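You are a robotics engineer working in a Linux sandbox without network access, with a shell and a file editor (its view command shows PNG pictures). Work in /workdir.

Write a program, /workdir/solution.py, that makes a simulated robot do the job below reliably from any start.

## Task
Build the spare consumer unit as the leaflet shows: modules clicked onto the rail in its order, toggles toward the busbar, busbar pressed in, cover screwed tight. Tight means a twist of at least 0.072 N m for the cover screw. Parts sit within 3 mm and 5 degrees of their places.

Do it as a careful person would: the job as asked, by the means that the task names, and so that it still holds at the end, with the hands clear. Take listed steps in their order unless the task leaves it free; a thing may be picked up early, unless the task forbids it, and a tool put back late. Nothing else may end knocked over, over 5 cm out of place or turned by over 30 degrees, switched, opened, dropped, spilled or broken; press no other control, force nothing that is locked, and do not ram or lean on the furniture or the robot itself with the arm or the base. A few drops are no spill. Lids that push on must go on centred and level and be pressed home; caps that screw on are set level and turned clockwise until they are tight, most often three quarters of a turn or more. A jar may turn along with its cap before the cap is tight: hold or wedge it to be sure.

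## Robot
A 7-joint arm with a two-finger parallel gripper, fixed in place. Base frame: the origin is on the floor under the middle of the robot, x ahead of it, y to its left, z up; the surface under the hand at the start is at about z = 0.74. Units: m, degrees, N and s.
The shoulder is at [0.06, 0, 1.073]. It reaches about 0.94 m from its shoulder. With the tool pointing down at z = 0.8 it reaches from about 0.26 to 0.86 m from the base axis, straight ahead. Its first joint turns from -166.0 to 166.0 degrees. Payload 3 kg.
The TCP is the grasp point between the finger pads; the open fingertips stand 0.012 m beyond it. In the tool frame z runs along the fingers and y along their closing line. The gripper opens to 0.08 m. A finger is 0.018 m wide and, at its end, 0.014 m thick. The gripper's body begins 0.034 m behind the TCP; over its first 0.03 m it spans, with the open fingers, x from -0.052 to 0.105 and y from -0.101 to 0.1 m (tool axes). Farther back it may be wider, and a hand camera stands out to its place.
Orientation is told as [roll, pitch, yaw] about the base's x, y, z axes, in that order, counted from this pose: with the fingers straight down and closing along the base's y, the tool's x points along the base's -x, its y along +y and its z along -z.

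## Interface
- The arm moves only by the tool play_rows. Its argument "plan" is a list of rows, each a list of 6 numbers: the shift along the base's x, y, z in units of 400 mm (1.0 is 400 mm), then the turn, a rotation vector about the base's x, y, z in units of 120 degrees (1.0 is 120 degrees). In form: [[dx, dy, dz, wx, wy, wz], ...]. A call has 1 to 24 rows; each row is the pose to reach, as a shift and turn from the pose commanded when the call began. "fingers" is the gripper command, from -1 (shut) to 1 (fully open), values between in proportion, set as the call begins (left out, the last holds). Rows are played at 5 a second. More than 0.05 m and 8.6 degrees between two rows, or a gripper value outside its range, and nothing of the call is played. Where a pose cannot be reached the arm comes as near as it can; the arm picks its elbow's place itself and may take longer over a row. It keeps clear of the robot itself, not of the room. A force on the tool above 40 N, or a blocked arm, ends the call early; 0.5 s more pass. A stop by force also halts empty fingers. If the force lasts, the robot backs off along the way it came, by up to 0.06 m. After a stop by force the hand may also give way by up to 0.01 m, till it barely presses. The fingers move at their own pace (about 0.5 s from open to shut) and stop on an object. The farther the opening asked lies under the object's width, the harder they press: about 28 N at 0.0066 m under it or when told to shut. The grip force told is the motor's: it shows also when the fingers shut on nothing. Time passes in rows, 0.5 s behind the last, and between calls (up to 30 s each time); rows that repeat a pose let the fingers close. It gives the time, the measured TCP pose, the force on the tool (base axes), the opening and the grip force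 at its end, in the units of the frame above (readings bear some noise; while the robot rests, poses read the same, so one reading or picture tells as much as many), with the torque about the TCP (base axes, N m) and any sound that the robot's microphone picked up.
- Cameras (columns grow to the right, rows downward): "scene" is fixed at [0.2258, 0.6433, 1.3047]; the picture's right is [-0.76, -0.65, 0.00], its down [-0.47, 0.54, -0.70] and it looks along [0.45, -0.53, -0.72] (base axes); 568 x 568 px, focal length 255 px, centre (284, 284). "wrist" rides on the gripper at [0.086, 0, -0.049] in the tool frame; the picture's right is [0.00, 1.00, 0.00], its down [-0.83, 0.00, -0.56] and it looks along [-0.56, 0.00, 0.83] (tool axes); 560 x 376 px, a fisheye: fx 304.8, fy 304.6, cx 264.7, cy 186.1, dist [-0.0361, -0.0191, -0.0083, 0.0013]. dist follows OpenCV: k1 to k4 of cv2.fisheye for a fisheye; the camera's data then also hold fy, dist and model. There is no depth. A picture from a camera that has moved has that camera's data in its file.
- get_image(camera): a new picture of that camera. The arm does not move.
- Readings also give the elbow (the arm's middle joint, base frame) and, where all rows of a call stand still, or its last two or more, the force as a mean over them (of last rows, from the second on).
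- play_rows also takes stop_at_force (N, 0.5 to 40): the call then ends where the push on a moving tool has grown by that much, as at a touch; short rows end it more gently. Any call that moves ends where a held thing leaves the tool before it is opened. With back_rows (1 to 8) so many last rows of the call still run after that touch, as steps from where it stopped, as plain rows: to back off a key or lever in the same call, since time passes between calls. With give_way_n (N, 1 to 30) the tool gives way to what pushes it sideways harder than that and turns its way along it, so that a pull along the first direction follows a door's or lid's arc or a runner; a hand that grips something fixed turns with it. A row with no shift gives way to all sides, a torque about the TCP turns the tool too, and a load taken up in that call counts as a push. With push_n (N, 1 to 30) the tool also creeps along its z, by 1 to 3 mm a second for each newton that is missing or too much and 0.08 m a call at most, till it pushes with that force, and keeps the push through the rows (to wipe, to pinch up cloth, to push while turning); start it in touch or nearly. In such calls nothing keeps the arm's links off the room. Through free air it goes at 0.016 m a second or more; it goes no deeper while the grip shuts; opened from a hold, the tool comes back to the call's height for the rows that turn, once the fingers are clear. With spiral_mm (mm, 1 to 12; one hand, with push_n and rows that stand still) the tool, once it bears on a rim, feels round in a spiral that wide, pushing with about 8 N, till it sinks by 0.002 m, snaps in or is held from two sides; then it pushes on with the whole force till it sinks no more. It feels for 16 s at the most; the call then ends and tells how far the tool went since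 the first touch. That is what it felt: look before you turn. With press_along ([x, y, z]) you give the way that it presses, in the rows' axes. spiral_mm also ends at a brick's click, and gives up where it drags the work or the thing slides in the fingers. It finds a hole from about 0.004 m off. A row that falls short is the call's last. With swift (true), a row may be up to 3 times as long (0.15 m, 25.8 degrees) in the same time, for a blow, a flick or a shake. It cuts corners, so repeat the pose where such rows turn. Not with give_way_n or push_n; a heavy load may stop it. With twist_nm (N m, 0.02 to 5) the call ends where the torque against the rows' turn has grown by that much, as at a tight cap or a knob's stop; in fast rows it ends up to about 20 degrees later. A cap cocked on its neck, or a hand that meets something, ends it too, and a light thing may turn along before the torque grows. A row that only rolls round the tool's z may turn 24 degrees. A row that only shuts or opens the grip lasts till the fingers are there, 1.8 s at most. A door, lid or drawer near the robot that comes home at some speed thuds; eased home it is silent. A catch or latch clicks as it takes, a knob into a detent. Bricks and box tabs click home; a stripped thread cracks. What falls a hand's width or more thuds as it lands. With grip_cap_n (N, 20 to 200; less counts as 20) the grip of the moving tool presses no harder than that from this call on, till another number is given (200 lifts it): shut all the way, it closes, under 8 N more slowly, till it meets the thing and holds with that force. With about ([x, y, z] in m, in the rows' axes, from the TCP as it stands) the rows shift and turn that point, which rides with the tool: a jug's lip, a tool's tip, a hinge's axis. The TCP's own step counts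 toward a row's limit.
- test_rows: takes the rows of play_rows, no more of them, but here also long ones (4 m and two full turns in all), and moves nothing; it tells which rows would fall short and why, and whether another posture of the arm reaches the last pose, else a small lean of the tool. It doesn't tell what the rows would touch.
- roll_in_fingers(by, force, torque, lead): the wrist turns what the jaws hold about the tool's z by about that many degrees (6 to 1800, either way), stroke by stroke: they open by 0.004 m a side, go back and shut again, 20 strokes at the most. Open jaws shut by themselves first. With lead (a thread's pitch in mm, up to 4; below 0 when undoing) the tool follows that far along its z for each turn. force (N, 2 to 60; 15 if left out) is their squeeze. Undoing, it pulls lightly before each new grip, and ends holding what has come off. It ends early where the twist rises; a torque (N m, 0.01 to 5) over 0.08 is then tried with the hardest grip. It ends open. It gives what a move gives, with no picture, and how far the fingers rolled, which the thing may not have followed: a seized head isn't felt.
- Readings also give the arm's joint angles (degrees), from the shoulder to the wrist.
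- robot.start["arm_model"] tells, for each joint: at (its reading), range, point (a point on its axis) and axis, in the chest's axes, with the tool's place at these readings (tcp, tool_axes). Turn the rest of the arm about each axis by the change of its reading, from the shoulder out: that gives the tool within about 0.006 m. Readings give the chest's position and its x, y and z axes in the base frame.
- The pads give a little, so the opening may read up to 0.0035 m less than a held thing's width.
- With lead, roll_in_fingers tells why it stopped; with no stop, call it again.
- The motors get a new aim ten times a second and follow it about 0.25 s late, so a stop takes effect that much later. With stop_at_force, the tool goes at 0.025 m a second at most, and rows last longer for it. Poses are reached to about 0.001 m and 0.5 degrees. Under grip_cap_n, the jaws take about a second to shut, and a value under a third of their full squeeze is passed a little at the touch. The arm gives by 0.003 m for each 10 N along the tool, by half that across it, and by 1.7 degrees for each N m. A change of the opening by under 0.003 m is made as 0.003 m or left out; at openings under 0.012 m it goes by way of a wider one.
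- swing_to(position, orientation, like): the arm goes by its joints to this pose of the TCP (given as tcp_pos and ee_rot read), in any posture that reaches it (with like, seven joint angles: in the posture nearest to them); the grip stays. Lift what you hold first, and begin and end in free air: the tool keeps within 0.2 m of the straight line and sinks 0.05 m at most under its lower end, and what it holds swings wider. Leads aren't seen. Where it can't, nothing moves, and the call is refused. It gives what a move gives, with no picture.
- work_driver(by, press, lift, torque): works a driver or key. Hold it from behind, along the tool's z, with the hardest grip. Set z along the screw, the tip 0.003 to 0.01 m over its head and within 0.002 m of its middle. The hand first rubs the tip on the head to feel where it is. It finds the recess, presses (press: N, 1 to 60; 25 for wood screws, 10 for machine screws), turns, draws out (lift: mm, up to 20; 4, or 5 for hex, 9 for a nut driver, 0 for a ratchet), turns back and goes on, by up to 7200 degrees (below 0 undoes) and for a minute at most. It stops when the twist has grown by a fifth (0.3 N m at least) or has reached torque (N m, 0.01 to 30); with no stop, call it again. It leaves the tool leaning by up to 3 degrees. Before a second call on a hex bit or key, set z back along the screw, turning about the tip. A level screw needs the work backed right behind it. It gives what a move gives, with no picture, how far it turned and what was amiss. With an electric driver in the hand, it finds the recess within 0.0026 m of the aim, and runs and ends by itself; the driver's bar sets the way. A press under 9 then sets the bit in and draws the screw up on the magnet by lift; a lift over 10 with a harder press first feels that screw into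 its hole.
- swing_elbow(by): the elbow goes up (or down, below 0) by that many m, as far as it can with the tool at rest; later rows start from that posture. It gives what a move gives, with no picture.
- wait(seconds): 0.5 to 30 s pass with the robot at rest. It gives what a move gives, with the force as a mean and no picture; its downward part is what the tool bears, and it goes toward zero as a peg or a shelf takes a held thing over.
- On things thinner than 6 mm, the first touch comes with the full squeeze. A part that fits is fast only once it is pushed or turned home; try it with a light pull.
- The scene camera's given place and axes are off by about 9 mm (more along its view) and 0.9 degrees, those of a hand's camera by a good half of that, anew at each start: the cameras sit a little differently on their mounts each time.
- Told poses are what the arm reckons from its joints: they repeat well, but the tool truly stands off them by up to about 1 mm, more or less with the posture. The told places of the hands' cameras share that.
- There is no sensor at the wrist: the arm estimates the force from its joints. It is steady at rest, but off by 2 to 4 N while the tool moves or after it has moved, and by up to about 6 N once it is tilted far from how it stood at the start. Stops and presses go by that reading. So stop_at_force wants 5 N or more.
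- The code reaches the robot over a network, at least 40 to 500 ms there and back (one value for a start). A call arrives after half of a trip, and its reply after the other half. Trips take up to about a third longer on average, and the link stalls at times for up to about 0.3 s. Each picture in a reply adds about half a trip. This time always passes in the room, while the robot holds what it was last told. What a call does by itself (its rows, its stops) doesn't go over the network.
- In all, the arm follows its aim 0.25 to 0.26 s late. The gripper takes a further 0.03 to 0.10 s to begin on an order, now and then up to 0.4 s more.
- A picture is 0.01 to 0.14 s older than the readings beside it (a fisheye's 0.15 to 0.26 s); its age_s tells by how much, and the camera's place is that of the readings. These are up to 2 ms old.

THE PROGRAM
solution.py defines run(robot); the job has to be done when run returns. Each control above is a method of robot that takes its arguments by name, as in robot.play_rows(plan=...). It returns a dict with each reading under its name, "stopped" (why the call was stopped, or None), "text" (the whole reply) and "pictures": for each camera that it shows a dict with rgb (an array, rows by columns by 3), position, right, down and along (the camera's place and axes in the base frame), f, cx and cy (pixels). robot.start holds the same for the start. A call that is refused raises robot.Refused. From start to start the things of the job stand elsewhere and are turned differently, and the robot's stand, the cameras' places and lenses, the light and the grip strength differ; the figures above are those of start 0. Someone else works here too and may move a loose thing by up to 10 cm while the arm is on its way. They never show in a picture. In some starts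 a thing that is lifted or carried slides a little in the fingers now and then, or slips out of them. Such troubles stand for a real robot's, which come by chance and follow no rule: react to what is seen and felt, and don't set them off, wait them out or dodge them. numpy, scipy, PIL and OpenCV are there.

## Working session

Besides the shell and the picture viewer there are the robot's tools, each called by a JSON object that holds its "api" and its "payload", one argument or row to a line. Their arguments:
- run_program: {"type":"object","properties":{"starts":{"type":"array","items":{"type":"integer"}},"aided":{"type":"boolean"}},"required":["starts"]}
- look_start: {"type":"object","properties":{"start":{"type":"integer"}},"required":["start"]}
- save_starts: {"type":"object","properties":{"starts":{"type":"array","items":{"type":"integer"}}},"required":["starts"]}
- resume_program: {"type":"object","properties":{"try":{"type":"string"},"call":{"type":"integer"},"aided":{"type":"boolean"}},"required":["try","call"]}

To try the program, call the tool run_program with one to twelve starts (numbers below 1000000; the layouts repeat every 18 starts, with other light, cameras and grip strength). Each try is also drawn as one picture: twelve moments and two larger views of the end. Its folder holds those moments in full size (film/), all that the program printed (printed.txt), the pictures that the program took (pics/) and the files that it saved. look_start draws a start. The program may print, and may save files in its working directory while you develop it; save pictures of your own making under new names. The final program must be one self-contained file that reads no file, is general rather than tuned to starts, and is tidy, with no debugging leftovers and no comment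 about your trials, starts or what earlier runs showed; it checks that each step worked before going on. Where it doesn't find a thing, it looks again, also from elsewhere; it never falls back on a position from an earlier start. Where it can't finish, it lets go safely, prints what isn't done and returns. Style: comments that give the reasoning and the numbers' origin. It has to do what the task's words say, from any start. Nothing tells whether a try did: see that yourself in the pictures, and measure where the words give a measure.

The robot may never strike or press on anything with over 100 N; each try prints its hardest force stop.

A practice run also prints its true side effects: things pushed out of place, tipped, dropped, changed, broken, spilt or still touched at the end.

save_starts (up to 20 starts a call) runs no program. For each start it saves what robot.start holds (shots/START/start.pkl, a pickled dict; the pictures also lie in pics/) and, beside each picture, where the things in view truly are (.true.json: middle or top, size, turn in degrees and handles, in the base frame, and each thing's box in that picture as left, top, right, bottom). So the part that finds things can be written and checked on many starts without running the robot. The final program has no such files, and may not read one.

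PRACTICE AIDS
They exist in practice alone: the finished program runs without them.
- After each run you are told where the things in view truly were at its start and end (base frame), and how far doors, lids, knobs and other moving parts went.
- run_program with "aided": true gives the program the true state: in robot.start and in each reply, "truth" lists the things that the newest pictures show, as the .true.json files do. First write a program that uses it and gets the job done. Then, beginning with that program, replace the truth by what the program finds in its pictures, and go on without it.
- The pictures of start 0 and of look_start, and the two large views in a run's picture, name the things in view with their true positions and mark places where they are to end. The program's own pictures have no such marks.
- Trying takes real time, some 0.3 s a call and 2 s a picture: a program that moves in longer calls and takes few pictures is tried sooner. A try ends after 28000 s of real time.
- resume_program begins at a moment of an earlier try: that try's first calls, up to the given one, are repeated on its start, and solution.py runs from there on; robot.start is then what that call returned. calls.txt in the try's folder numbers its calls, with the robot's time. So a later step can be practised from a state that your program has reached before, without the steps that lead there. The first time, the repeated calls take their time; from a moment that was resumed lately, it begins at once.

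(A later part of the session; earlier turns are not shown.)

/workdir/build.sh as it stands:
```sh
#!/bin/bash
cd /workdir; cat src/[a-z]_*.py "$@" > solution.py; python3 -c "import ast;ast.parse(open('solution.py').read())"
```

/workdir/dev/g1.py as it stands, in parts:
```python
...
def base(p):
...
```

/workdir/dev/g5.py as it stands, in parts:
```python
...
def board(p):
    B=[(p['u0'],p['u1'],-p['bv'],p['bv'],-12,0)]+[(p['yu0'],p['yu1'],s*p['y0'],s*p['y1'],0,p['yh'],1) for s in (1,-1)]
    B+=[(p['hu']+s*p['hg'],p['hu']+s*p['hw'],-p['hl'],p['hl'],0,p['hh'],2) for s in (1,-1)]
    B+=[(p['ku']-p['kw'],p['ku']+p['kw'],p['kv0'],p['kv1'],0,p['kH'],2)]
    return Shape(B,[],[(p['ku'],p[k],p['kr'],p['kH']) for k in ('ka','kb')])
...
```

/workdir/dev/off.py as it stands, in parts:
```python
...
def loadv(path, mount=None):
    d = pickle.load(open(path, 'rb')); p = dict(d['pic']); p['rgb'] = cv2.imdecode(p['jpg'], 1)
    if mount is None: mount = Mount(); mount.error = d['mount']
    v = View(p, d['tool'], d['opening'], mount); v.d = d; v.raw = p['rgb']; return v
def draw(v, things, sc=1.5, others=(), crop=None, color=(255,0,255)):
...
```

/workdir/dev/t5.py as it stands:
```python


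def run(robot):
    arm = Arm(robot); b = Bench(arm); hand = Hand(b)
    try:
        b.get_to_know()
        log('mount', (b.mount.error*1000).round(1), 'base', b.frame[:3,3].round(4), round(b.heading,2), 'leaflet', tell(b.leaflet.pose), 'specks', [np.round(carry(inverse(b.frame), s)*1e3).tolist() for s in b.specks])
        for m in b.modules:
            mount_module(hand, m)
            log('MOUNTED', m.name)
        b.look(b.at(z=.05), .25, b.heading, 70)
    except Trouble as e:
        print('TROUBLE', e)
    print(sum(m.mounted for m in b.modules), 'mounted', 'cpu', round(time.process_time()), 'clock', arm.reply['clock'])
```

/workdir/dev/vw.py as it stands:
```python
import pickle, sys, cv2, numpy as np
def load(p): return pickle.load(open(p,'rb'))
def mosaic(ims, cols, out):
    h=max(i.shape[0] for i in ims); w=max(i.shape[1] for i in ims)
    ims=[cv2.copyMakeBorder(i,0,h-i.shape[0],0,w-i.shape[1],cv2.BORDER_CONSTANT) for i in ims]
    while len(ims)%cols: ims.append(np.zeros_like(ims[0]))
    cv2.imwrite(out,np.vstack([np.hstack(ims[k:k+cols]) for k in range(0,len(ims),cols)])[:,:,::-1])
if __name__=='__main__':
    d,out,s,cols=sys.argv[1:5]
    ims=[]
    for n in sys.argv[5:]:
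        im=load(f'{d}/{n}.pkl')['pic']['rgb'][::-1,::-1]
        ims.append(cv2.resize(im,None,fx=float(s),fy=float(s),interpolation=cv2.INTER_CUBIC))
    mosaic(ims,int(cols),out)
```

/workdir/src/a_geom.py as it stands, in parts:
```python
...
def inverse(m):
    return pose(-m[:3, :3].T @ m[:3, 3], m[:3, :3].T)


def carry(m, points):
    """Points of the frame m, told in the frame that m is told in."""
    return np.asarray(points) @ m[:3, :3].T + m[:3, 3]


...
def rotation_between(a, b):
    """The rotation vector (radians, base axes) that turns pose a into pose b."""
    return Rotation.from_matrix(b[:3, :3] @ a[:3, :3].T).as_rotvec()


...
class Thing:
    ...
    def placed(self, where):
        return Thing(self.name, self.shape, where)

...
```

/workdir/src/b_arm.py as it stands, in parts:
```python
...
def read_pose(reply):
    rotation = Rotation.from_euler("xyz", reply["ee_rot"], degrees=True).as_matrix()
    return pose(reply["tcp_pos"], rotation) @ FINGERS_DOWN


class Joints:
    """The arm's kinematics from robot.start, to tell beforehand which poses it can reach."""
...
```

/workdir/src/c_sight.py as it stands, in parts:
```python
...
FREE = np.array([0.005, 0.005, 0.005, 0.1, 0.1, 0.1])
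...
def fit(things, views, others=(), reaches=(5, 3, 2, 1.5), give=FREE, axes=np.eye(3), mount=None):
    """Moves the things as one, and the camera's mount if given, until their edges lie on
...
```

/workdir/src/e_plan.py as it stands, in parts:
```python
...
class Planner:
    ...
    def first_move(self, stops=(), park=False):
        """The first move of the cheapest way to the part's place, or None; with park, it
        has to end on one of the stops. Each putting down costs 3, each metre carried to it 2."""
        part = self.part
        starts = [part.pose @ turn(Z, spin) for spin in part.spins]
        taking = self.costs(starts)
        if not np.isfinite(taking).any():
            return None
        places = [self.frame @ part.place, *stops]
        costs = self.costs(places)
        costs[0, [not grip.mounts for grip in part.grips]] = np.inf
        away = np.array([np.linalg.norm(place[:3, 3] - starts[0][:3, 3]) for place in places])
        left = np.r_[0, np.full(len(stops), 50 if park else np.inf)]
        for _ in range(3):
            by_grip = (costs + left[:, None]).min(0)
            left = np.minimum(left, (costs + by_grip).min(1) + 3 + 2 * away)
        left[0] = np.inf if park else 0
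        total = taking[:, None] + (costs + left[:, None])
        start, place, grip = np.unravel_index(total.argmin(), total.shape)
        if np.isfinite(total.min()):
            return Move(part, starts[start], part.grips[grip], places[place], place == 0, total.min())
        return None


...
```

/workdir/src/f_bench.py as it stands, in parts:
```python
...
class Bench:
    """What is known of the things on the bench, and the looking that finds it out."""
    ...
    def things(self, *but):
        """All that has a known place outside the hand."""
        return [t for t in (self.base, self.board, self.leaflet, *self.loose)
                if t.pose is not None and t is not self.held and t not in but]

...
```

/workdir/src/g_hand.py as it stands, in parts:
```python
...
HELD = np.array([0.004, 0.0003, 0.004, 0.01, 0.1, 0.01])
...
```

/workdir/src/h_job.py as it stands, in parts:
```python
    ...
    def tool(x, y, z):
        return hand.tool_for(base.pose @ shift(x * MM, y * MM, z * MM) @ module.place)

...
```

```bash
cd /workdir; sed -i 's/places\[place\], place == 0, total.min()/places[place], bool(place == 0), total.min()/' src/e_plan.py; ./build.sh dev/hooks.py dev/t5.py; cat runs/008_start3/log.txt | cut -c1-230
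```

```text
[71s v19] find cover 0.83 (76.4,-336.5,25.7) up[-0.0, -0.0, 1.0] yaw77.0
[71s v19] find screwdriver 0.3 (-115.0,-295.0,11.0) up[-0.0, 1.0, 0.06] yaw179.8
[71s v19] find green breaker 0.5 (-115.0,295.1,37.6) up[-0.0, -0.0, 1.0] yaw-0.0
[71s v19] find red breaker 0.6 (14.9,190.1,37.6) up[0.0, -0.0, 1.0] yaw-0.2
[71s v19] find blue breaker 0.63 (-115.1,385.3,37.6) up[0.0, 0.0, 1.0] yaw0.1
[71s v19] find blue breaker 0.6 (-114.9,195.1,37.7) up[0.0, 0.0, 1.0] yaw-0.1
[71s v19] find yellow breaker 0.58 (-115.0,245.1,37.7) up[0.0, -0.0, 1.0] yaw-0.0
[71s v19] find yellow breaker 0.49 (15.0,390.0,37.6) up[0.0, 0.0, 1.0] yaw0.2
[71s v19] find main switch 0.73 (89.2,258.0,17.7) up[-0.0, -1.0, -0.0] yaw7.1
[71s v19] find safety switch 0.63 (14.9,330.0,37.6) up[0.0, -0.0, 1.0] yaw0.0
[71s v19] find blank module 0.66 (-190.8,316.3,8.7) up[0.0, -1.0, 0.0] yaw57.1
[71s v19] find busbar 0.63 (-162.8,90.0,4.2) up[-1.0, 0.0, 0.0] yaw65.7
[71s v19] mount [ 0.5 -3.2  6.9  3.8 -4.5  2.9] base [0.5983 0.1997 0.753 ] -0.0 leaflet (155.3,0.0,-7.0) up[-0.5, -0.0, 0.87] yaw0.2 specks [[-120.0, -60.0, 4.0], [-159.0, -331.0, 4.0], [63.0, 273.0, 4.0]]
```

{"api": "run_program", "payload": {
  "starts": [13]
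}}

```text
start 13: the program ran to its end; ended at 551 s after 374 calls; force stops 0; side effects: cu mcb1 is still touched; picture: runs/009_start13/film.png
truly, at the start (base frame, m): front cover middle [0.634, 0.368, 0.778], turned -45.0 degrees; main switch middle [0.25, 0.759, 0.79], turned -45.0 degrees; safety switch middle [0.2, 0.808, 0.79], turned -45.0 degrees; forty amp breaker middle [0.133, 0.692, 0.79], turned -45.0 degrees; thirty-two amp breaker middle [0.299, 0.709, 0.79], turned -45.0 degrees; sixteen amp breaker middle [0.069, 0.755, 0.79], turned -45.0 degrees; sixteen amp breaker middle [0.204, 0.621, 0.79], turned -45.0 degrees; six amp breaker middle [0.168, 0.656, 0.79], turned -45.0 degrees; six amp breaker middle [0.158, 0.851, 0.79], turned -45.0 degrees; blank module middle [0.101, 0.723, 0.786], turned -45.0 degrees; busbar middle [0.317, 0.458, 0.768], turned -45.0 degrees
truly, at the end (base frame, m): front cover middle [0.634, 0.368, 0.778], turned -45.0 degrees; main switch middle [0.482, 0.507, 0.797], turned -45.0 degrees; safety switch middle [0.456, 0.532, 0.796], turned -45.0 degrees; forty amp breaker middle [0.436, 0.551, 0.798], turned -44.0 degrees; thirty-two amp breaker middle [0.424, 0.564, 0.798], turned -44.0 degrees; sixteen amp breaker middle [0.07, 0.755, 0.79], turned -45.0 degrees; sixteen amp breaker middle [0.204, 0.621, 0.79], turned -45.0 degrees; six amp breaker middle [0.169, 0.656, 0.79], turned -45.0 degrees; six amp breaker middle [0.158, 0.851, 0.79], turned -45.0 degrees; blank module middle [0.102, 0.724, 0.786], turned -45.0 degrees; busbar middle [0.317, 0.458, 0.768], turned -45.0 degrees; consumer unit base middle [0.424, 0.564, 0.787], turned -45.0 degrees; consumer unit board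 middle [0.388, 0.529, 0.754], turned -45.0 degrees; consumer unit leaflet middle [0.629, 0.681, 0.873], turned -42.0 degrees; cross screwdriver middle [0.55, 0.274, 0.767], turned -45.0 degrees; bench leaf middle [0.695, 0.836, 0.619], turned to -0.0 degrees (shut 0.0, open 90.0)
truly, parts that move: bench leaf turns from 0 (shut) to 90 (open) degrees: -0 at the start, -0 to -0 on the way, -0 at the end
TROUBLE the red breaker doesn't click onto the rail
3 mounted cpu 47 clock 551.0
```

```bash
cd /workdir; tail -n +13 runs/009_start13/log.txt | cut -c1-200
```

```text
[77s v19] mount [-1.   3.7  2.5  3.2 -0.9 -2.9] base [0.4236 0.563  0.7529] 44.93 leaflet (131.8,-67.9,-7.0) up[-0.5, -0.0, 0.87] yaw3.2 specks [[-90.0, -169.0, 4.0], [-150.0, -330.0, 4.0], [-144.0, 4
[110s v20] move main switch (14.9,260.2,37.6) up[0.0, -0.0, 1.0] yaw0.0 (14.9,260.2,58.4) y90 p0 -> (-0.0,-81.0,44.1) up[0.0, 0.0, 1.0] yaw0.0 (-0.0,-81.0,64.9) y90 p-0 w45 cost 0.0 FINAL
[115s v21]   measure main switch 2 0.55 (14.8,260.4,37.6) up[0.0, 0.0, 1.0] yaw0.1
[119s v21]   feel False (15.4,260.8,58.8) y90 p-0 F [-1.5 -0.7  2.6]
[125s v21] take True w 0.0449
[130s v22] inspect 0.54 [-0.6  0.7  0.2] [0.1 0.3 0.3]
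[133s v22]   feel False (-0.2,-77.4,19.5) up[0.0, 0.0, 1.0] yaw-0.1 F [-1.1 -0.4  1.1]
[139s v22]   feel True (0.1,-79.7,7.5) up[0.0, -0.0, 1.0] yaw-0.2 F [-0.1 -0.1  2.5]
[152s v22]   feel True (-0.1,-79.8,7.6) up[0.0, 0.0, 1.0] yaw0.3 F [ 0.5 -0.6  2. ]
[165s v22]   feel True (-0.3,-81.1,17.1) up[0.0, 0.0, 1.0] yaw0.1 F [-0.5  0.1  0.4]
[171s v22]   feel True (-0.4,-80.3,7.7) up[0.01, 0.01, 1.0] yaw-0.0 F [-0.8  0.4  1.1]
[183s v22]   feel True (1.5,-80.8,16.6) up[0.0, -0.0, 1.0] yaw-0.0 F [-2.9 -1.4  3. ]
[189s v22]   feel True (-0.5,-80.1,7.6) up[0.01, 0.0, 1.0] yaw-0.0 F [0.1 1.6 0.2]
[203s v22]   feel True (0.1,-79.6,7.4) up[-0.0, 0.0, 1.0] yaw-0.1 F [-2.5 -1.1  3. ]
[210s v22]     ! heard: snap F [-6.7 -7.7 16.8] w 0.0449 q 
[214s v22] MOUNTED main switch
[218s v23] move safety switch (15.1,330.2,37.7) up[0.0, 0.0, 1.0] yaw0.0 (15.1,330.2,60.0) y90 p-12 -> (-0.0,-45.0,44.2) up[0.0, 0.0, 1.0] yaw0.0 (-0.0,-45.0,66.5) y90 p-12 w45 cost 1.1 FINAL
[223s v24]   measure safety switch 2 0.44 (15.0,330.3,37.7) up[0.0, 0.0, 1.0] yaw0.8
[226s v24]   feel False (15.3,331.0,60.0) y91 p-12 F [-1.  -1.3  2.3]
[232s v24] take True w 0.0449
[238s v25] inspect 0.55 [-0.7  0.3  0.2] [-0.1  0.2  0.4]
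[242s v25]   feel False (0.3,-41.1,19.4) up[-0.0, 0.01, 1.0] yaw0.1 F [-1.2 -0.2  0.8]
[247s v25]   feel True (0.3,-44.2,7.7) up[-0.0, -0.0, 1.0] yaw-0.3 F [-1.5 -0.5  0.6]
[261s v25]   feel True (0.4,-44.0,7.7) up[-0.0, -0.0, 1.0] yaw-0.2 F [-2.5 -0.9  2.2]
[272s v25]     ! heard: pop F [-4.1  0.  -0.1] w 0.0449 q [23.9, 42.3, 30.0, 102.0, -11.5, 39.7, -79.3]
[274s v25]     ! heard: snap F [-2.5  0.8  2. ] w 0.0449 q 
[274s v25]   feel True (0.5,-44.8,7.7) up[0.0, -0.0, 1.0] yaw-0.2 F [-2.5  0.8  2. ]
[288s v25]   feel True (0.0,-44.6,7.5) up[-0.0, -0.0, 1.0] yaw0.3 F [-1.7  0.3  2. ]
[301s v25]   feel True (0.5,-44.5,7.6) up[0.0, -0.0, 1.0] yaw0.1 F [-1.2  0.5  2.9]
[315s v25]   feel True (-0.1,-44.7,7.7) up[0.01, -0.0, 1.0] yaw0.0 F [-0.2  1.7  3. ]
[322s v25]     ! heard: snap F [ 0.1  1.2 15.6] w 0.0449 q 
[327s v25] MOUNTED safety switch
[330s v26] move green breaker (-114.9,295.3,37.6) up[0.0, -0.0, 1.0] yaw-0.1 (-114.9,295.3,58.4) y90 p0 -> (-0.0,-18.0,44.2) up[0.0, 0.0, 1.0] yaw0.0 (-0.0,-18.0,64.9) y90 p-0 w45 cost 0.0 FINAL
[335s v27]   measure green breaker 2 0.56 (-114.9,295.2,37.6) up[-0.0, 0.0, 1.0] yaw0.1
[339s v27]   feel False (-115.2,295.8,58.8) y90 p-0 F [-2.3 -0.5  3. ]
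[345s v27] take True w 0.0448
[350s v28] inspect 0.67 [-1.2  0.6  0.5] [0.4 0.7 0.7]
[354s v28]   feel False (-0.4,-15.9,19.9) up[-0.0, -0.0, 1.0] yaw-0.0 F [-1.4  0.7  0.6]
[358s v28]     ! heard: pop F [-2.3  1.1  1.2] w 0.0448 q [32.9, 42.7, 25.4, 98.2, -23.0, 45.0, -66.4]
[358s v28]   feel True (-0.2,-18.0,16.0) up[-0.0, -0.0, 1.0] yaw-0.1 F [-2.3  1.1  1.2]
[359s v28]     ! heard: snap F [-0.5 -0.5  1. ] w 0.0448 q 
[363s v28]   feel True (0.4,-17.1,7.3) up[-0.0, -0.0, 1.0] yaw-0.1 F [-2.  -0.4  1.4]
[376s v28]   feel True (0.1,-17.9,12.2) up[0.0, -0.0, 1.0] yaw-0.0 F [-4.   2.4  2. ]
[382s v28]   feel True (0.4,-17.4,7.2) up[0.01, 0.0, 1.0] yaw0.4 F [1.5 1.8 1.1]
[395s v28]   feel True (1.7,-17.5,9.5) up[0.0, -0.0, 1.0] yaw-0.1 F [-2.7 -0.1  2.3]
[406s v28]   feel True (-0.1,-17.6,9.1) up[0.01, -0.0, 1.0] yaw0.1 F [0.2 2.1 0.9]
[419s v28]   feel True (1.1,-17.4,9.0) up[-0.0, -0.0, 1.0] yaw-0.0 F [-2.8 -2.3  1.8]
[424s v28]     ! heard: snap F [-6.9 -6.8  9.6] w 0.0448 q 
[428s v28] MOUNTED green breaker
[432s v29] move red breaker (14.9,190.4,37.7) up[0.0, -0.0, 1.0] yaw-0.1 (14.9,190.4,58.4) y90 p0 -> (-0.0,0.0,44.2) up[0.0, 0.0, 1.0] yaw0.0 (0.0,0.0,64.9) y90 p-0 w45 cost 0.0 FINAL
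[438s v30]   measure red breaker 2 0.63 (15.3,190.3,37.6) up[0.0, -0.0, 1.0] yaw0.2
[442s v30]   feel False (15.6,190.5,58.6) y90 p0 F [-1.4 -0.5  2.1]
[448s v30] take True w 0.0448
[452s v31] inspect 0.66 [-1.8  0.6  0.9] [0.1 0.6 0.3]
[456s v31]   feel False (0.0,2.4,19.7) up[-0.0, 0.0, 1.0] yaw-0.1 F [-2.5 -1.9  1.5]
[457s v31]     ! heard: pop F [-2.6 -0.2  0.4] w 0.0448 q [34.3, 42.6, 25.7, 97.9, -24.2, 44.9, -64.2]
[458s v31]     ! heard: snap F [-3.1  2.2  0.8] w 0.0448 q 
[459s v31]     ! heard: pop F [-2.9  2.   0.3] w 0.0448 q [33.8, 42.6, 26.0, 98.2, -23.7, 44.7, -64.5]
[462s v31]   feel True (0.4,-0.3,6.8) up[0.0, -0.0, 1.0] yaw0.2 F [-2.   0.3  1.9]
[475s v31]   feel True (0.2,0.7,6.9) up[0.0, -0.0, 1.0] yaw0.2 F [-1.9 -1.1  3.2]
[489s v31]   feel True (0.0,0.3,6.8) up[0.0, -0.0, 1.0] yaw0.1 F [-0.9 -0.3  1.6]
[502s v31]   feel True (-0.2,-0.1,6.9) up[0.0, 0.0, 1.0] yaw0.1 F [-1.4  0.   2.4]
[516s v31]   feel True (0.8,-0.0,6.8) up[0.0, -0.0, 1.0] yaw-0.0 F [-1.4  0.2  2.4]
[530s v31]   feel True (-0.6,0.4,9.0) up[0.0, -0.0, 1.0] yaw0.1 F [0.2 0.8 0.2]
[543s v31]   feel True (1.7,0.4,9.0) up[-0.0, -0.0, 1.0] yaw-0.0 F [-3.1 -1.3  1.7]
```

```bash
cd /workdir; ls runs/009_start13 | head -8; sed -n '60,80p' runs/009_start13/calls.txt | cut -c1-260; cat runs/004_start10/printed.txt | sed -n '40,62p' | cut -c1-170
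```

```text
calls.txt
film
film.png
log.txt
pics
printed.txt
solution.py
v001.pkl
60 138.8 s play_rows
61 139.9 s play_rows
62 141.1 s play_rows
63 142.2 s play_rows
64 143.3 s play_rows
65 144.4 s play_rows
66 145.6 s play_rows
67 146.7 s play_rows
68 147.8 s play_rows
69 148.9 s play_rows
70 150.1 s play_rows
71 152.4 s play_rows
72 153.7 s play_rows
73 154.8 s play_rows
74 155.9 s play_rows
75 157.0 s play_rows
76 158.1 s play_rows
77 159.2 s play_rows
78 160.3 s play_rows
79 161.5 s play_rows
80 162.6 s play_rows
SHORT 
 press [0.5986, 0.1546, 0.818] [-0.1, -0.5, 89.9] F [-2.8, -0.9, 10.4] T [-0.18, 0.0, 0.0] w 0.0449 33.1 | mean force: [-2.75, -0.88, 10.41]
 press [0.5986, 0.1547, 0.8179] [-0.1, -0.4, 89.9] F [-3.2, -2.3, 12.7] T [-0.24, 0.04, 0.01] w 0.0449 33.6 | mean force: [-3.17, -2.35, 12.82]
 press [0.5988, 0.1546, 0.8178] [0.1, -0.6, 89.9] F [-4.7, -1.3, 17.6] T [-0.18, 0.17, -0.01] w 0.0449 32.6 | mean force: [-4.81, -1.33, 17.66]
 press [0.598, 0.1541, 0.8168] [-0.1, -0.5, 89.9] F [-6.9, -3.9, 19.2] T [-0.18, 0.16, 0.01] w 0.0449 33.3 | mean force: [-7.0, -3.58, 19.17] / heard: snap
relax [0.5979, 0.1542, 0.8168] [-0.1, -0.5, 89.9] F [0.9, -2.4, 1.2] T [-0.17, -0.03, 0.02] w 0.0449 33.3 | mean force: [0.85, -2.35, 1.95]
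SHORT 
pull [0.5979, 0.1542, 0.8168] [-0.1, -0.5, 89.9] F [3.6, -2.0, -6.1] T [-0.16, -0.09, 0.05] w 0.0449 33.1 | mean force: [3.57, -2.07, -6.07]
relax [0.5979, 0.1542, 0.8168] [-0.1, -0.5, 89.9] F [1.0, -2.5, 1.0] T [-0.15, -0.04, 0.02] w 0.0449 33.2 | mean force: [1.1, -2.45, 1.23]
side [0.5979, 0.1542, 0.8168] [-0.1, -0.5, 89.9] F [-0.5, 2.6, 0.9] T [-0.17, -0.03, -0.02] w 0.0449 33.0 | mean force: [-0.49, 2.29, 1.08]
back [0.5979, 0.1542, 0.8168] [-0.1, -0.5, 89.9] F [0.6, -2.3, 0.9] T [-0.13, 0.0, 0.01] w 0.0449 33.1 | mean force: [0.8, -1.39, 0.72]
above [0.4831, 0.4957, 0.812] [-0.1, -0.5, 89.9] F [0.2, 0.4, 0.2] T [-0.19, -0.09, 0.0] w 0.0639 0.0 | mean force: [0.18, 0.42, 0.08]
grip [0.483, 0.4957, 0.8121] [-0.1, -0.5, 89.9] F [0.1, 0.3, 0.2] T [-0.18, -0.1, -0.01] w 0.0449 33.2 | mean force: [0.21, 0.27, 0.26]
lifted [0.598, 0.1829, 0.9226] [-0.1, -0.5, 89.9] F [-0.2, 0.3, -1.6] T [-0.04, 0.0, -0.04] w 0.0449 32.7 | mean force: [-0.31, 0.09, -1.45]
hover [0.5986, 0.1825, 0.8324] [-0.1, -0.5, 89.9] F [-0.7, 0.5, -0.5] T [-0.1, -0.11, -0.03] w 0.0449 33.1 | mean force: [-0.53, 0.46, -0.89]
STOP stopped in row 8: the force on the tool changed by as much as was asked; the commanded pose now lies on the row's line, as far along as the tool got
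touch [0.5984, 0.1829, 0.82] [-0.1, -0.5, 89.9] F [-0.1, 0.6, 1.5] T [-0.2, -0.05, -0.01] w 0.0449 32.8 | stopped in row 8: the force on the tool changed by as much as wa
 press [0.5984, 0.1829, 0.82] [-0.1, -0.5, 89.9] F [-0.4, 0.5, 3.6] T [-0.18, -0.03, -0.01] w 0.0449 32.9 | mean force: [-0.52, 0.5, 3.64]
 press [0.5985, 0.1828, 0.8199] [0.0, -0.5, 89.9] F [-2.0, 0.3, 8.4] T [-0.21, 0.05, 0.0] w 0.0449 33.0 | mean force: [-1.91, 0.27, 8.47]
SHORT 
 press [0.5986, 0.1828, 0.8199] [0.0, -0.5, 89.9] F [-2.9, 0.1, 10.9] T [-0.21, 0.1, 0.0] w 0.0449 33.3 | mean force: [-2.86, 0.16, 10.97]
 press [0.5987, 0.1829, 0.8198] [0.1, -0.5, 89.9] F [-4.5, -0.1, 15.7] T [-0.23, 0.19, 0.01] w 0.0449 32.5 | mean force: [-4.42, -0.08, 15.52]
 press [0.5988, 0.1829, 0.8197] [0.2, -0.5, 89.9] F [-5.2, -0.2, 18.0] T [-0.25, 0.26, 0.01] w 0.0449 33.5 | mean force: [-5.23, -0.25, 18.13]
```

```bash
cd /workdir; cat >> dev/off.py <<'E'

class FakeArm:
    def __init__(s,k=0):
        s.robot=type('R',(),{})(); s.robot.start=pickle.load(open(f'/workdir/shots/{k}/start.pkl','rb'))
        s.joints=Joints(s.robot.start); s.pose=s.aim=read_pose(s.robot.start); s.opening=.08; s.reply=s.robot.start
def loadstate(run,n):
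    """bench as it was at picture n of a run, and the picture"""
    k=int(run.split('start')[1])%18
    d=pickle.load(open(f'/workdir/runs/{run}/v{n:03d}.pkl','rb'))
    b=Bench(FakeArm(k)); b.mount.error=d['mount']; b.mount.white=d['white']; b.base.pose=b.board.pose=d['base']; b.leaflet.pose=d['leaflet']
    for t,(nm,p,m) in zip(b.loose,d['things']): t.pose,t.mounted=p,m
    b.specks=d['specks']; b.in_hand=d['in_hand']; b.arm.pose=b.arm.aim=d['tool']; b.arm.opening=d['opening']
    if d['held'] is not None: b.held=b.loose[d['held']]
    return b,loadv(f'/workdir/runs/{run}/v{n:03d}.pkl',b.mount)
E
cat > dev/i1.py <<'E'
from off import *
ims=[]
for n in (22,31):
    b,v=loadstate('009_start13',n)
    t=b.held.placed(v.tool@b.in_hand)
    ims.append(draw(v,[t,b.base],1.25,b.things(b.base)))
    for give in (HELD,FREE):
        t=b.held.placed(v.tool@b.in_hand)
        fit([t],[v],b.things(),(8,6,4,3,2,2),give,v.tool[:3,:3])
        d=inverse(v.tool)@t.pose
        print(np.round((carry(d,[0,0,.058])-carry(b.in_hand,[0,0,.058]))*1e3,2),np.round(np.degrees(rotation_between(b.in_hand,d)),2))
    ims.append(draw(v,[t],1.25,b.things()))
mosaic(ims,2,'/workdir/pics/a.png')
E
./o i1.py
```

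```text
[-0.6   0.71  0.24] [0.11 0.26 0.3 ]
[-0.6   0.71  0.24] [0.11 0.26 0.3 ]
[-1.89  0.82  0.95] [0.29 0.74 0.46]
[-1.73  0.57  0.85] [0.02 0.65 0.21]
```

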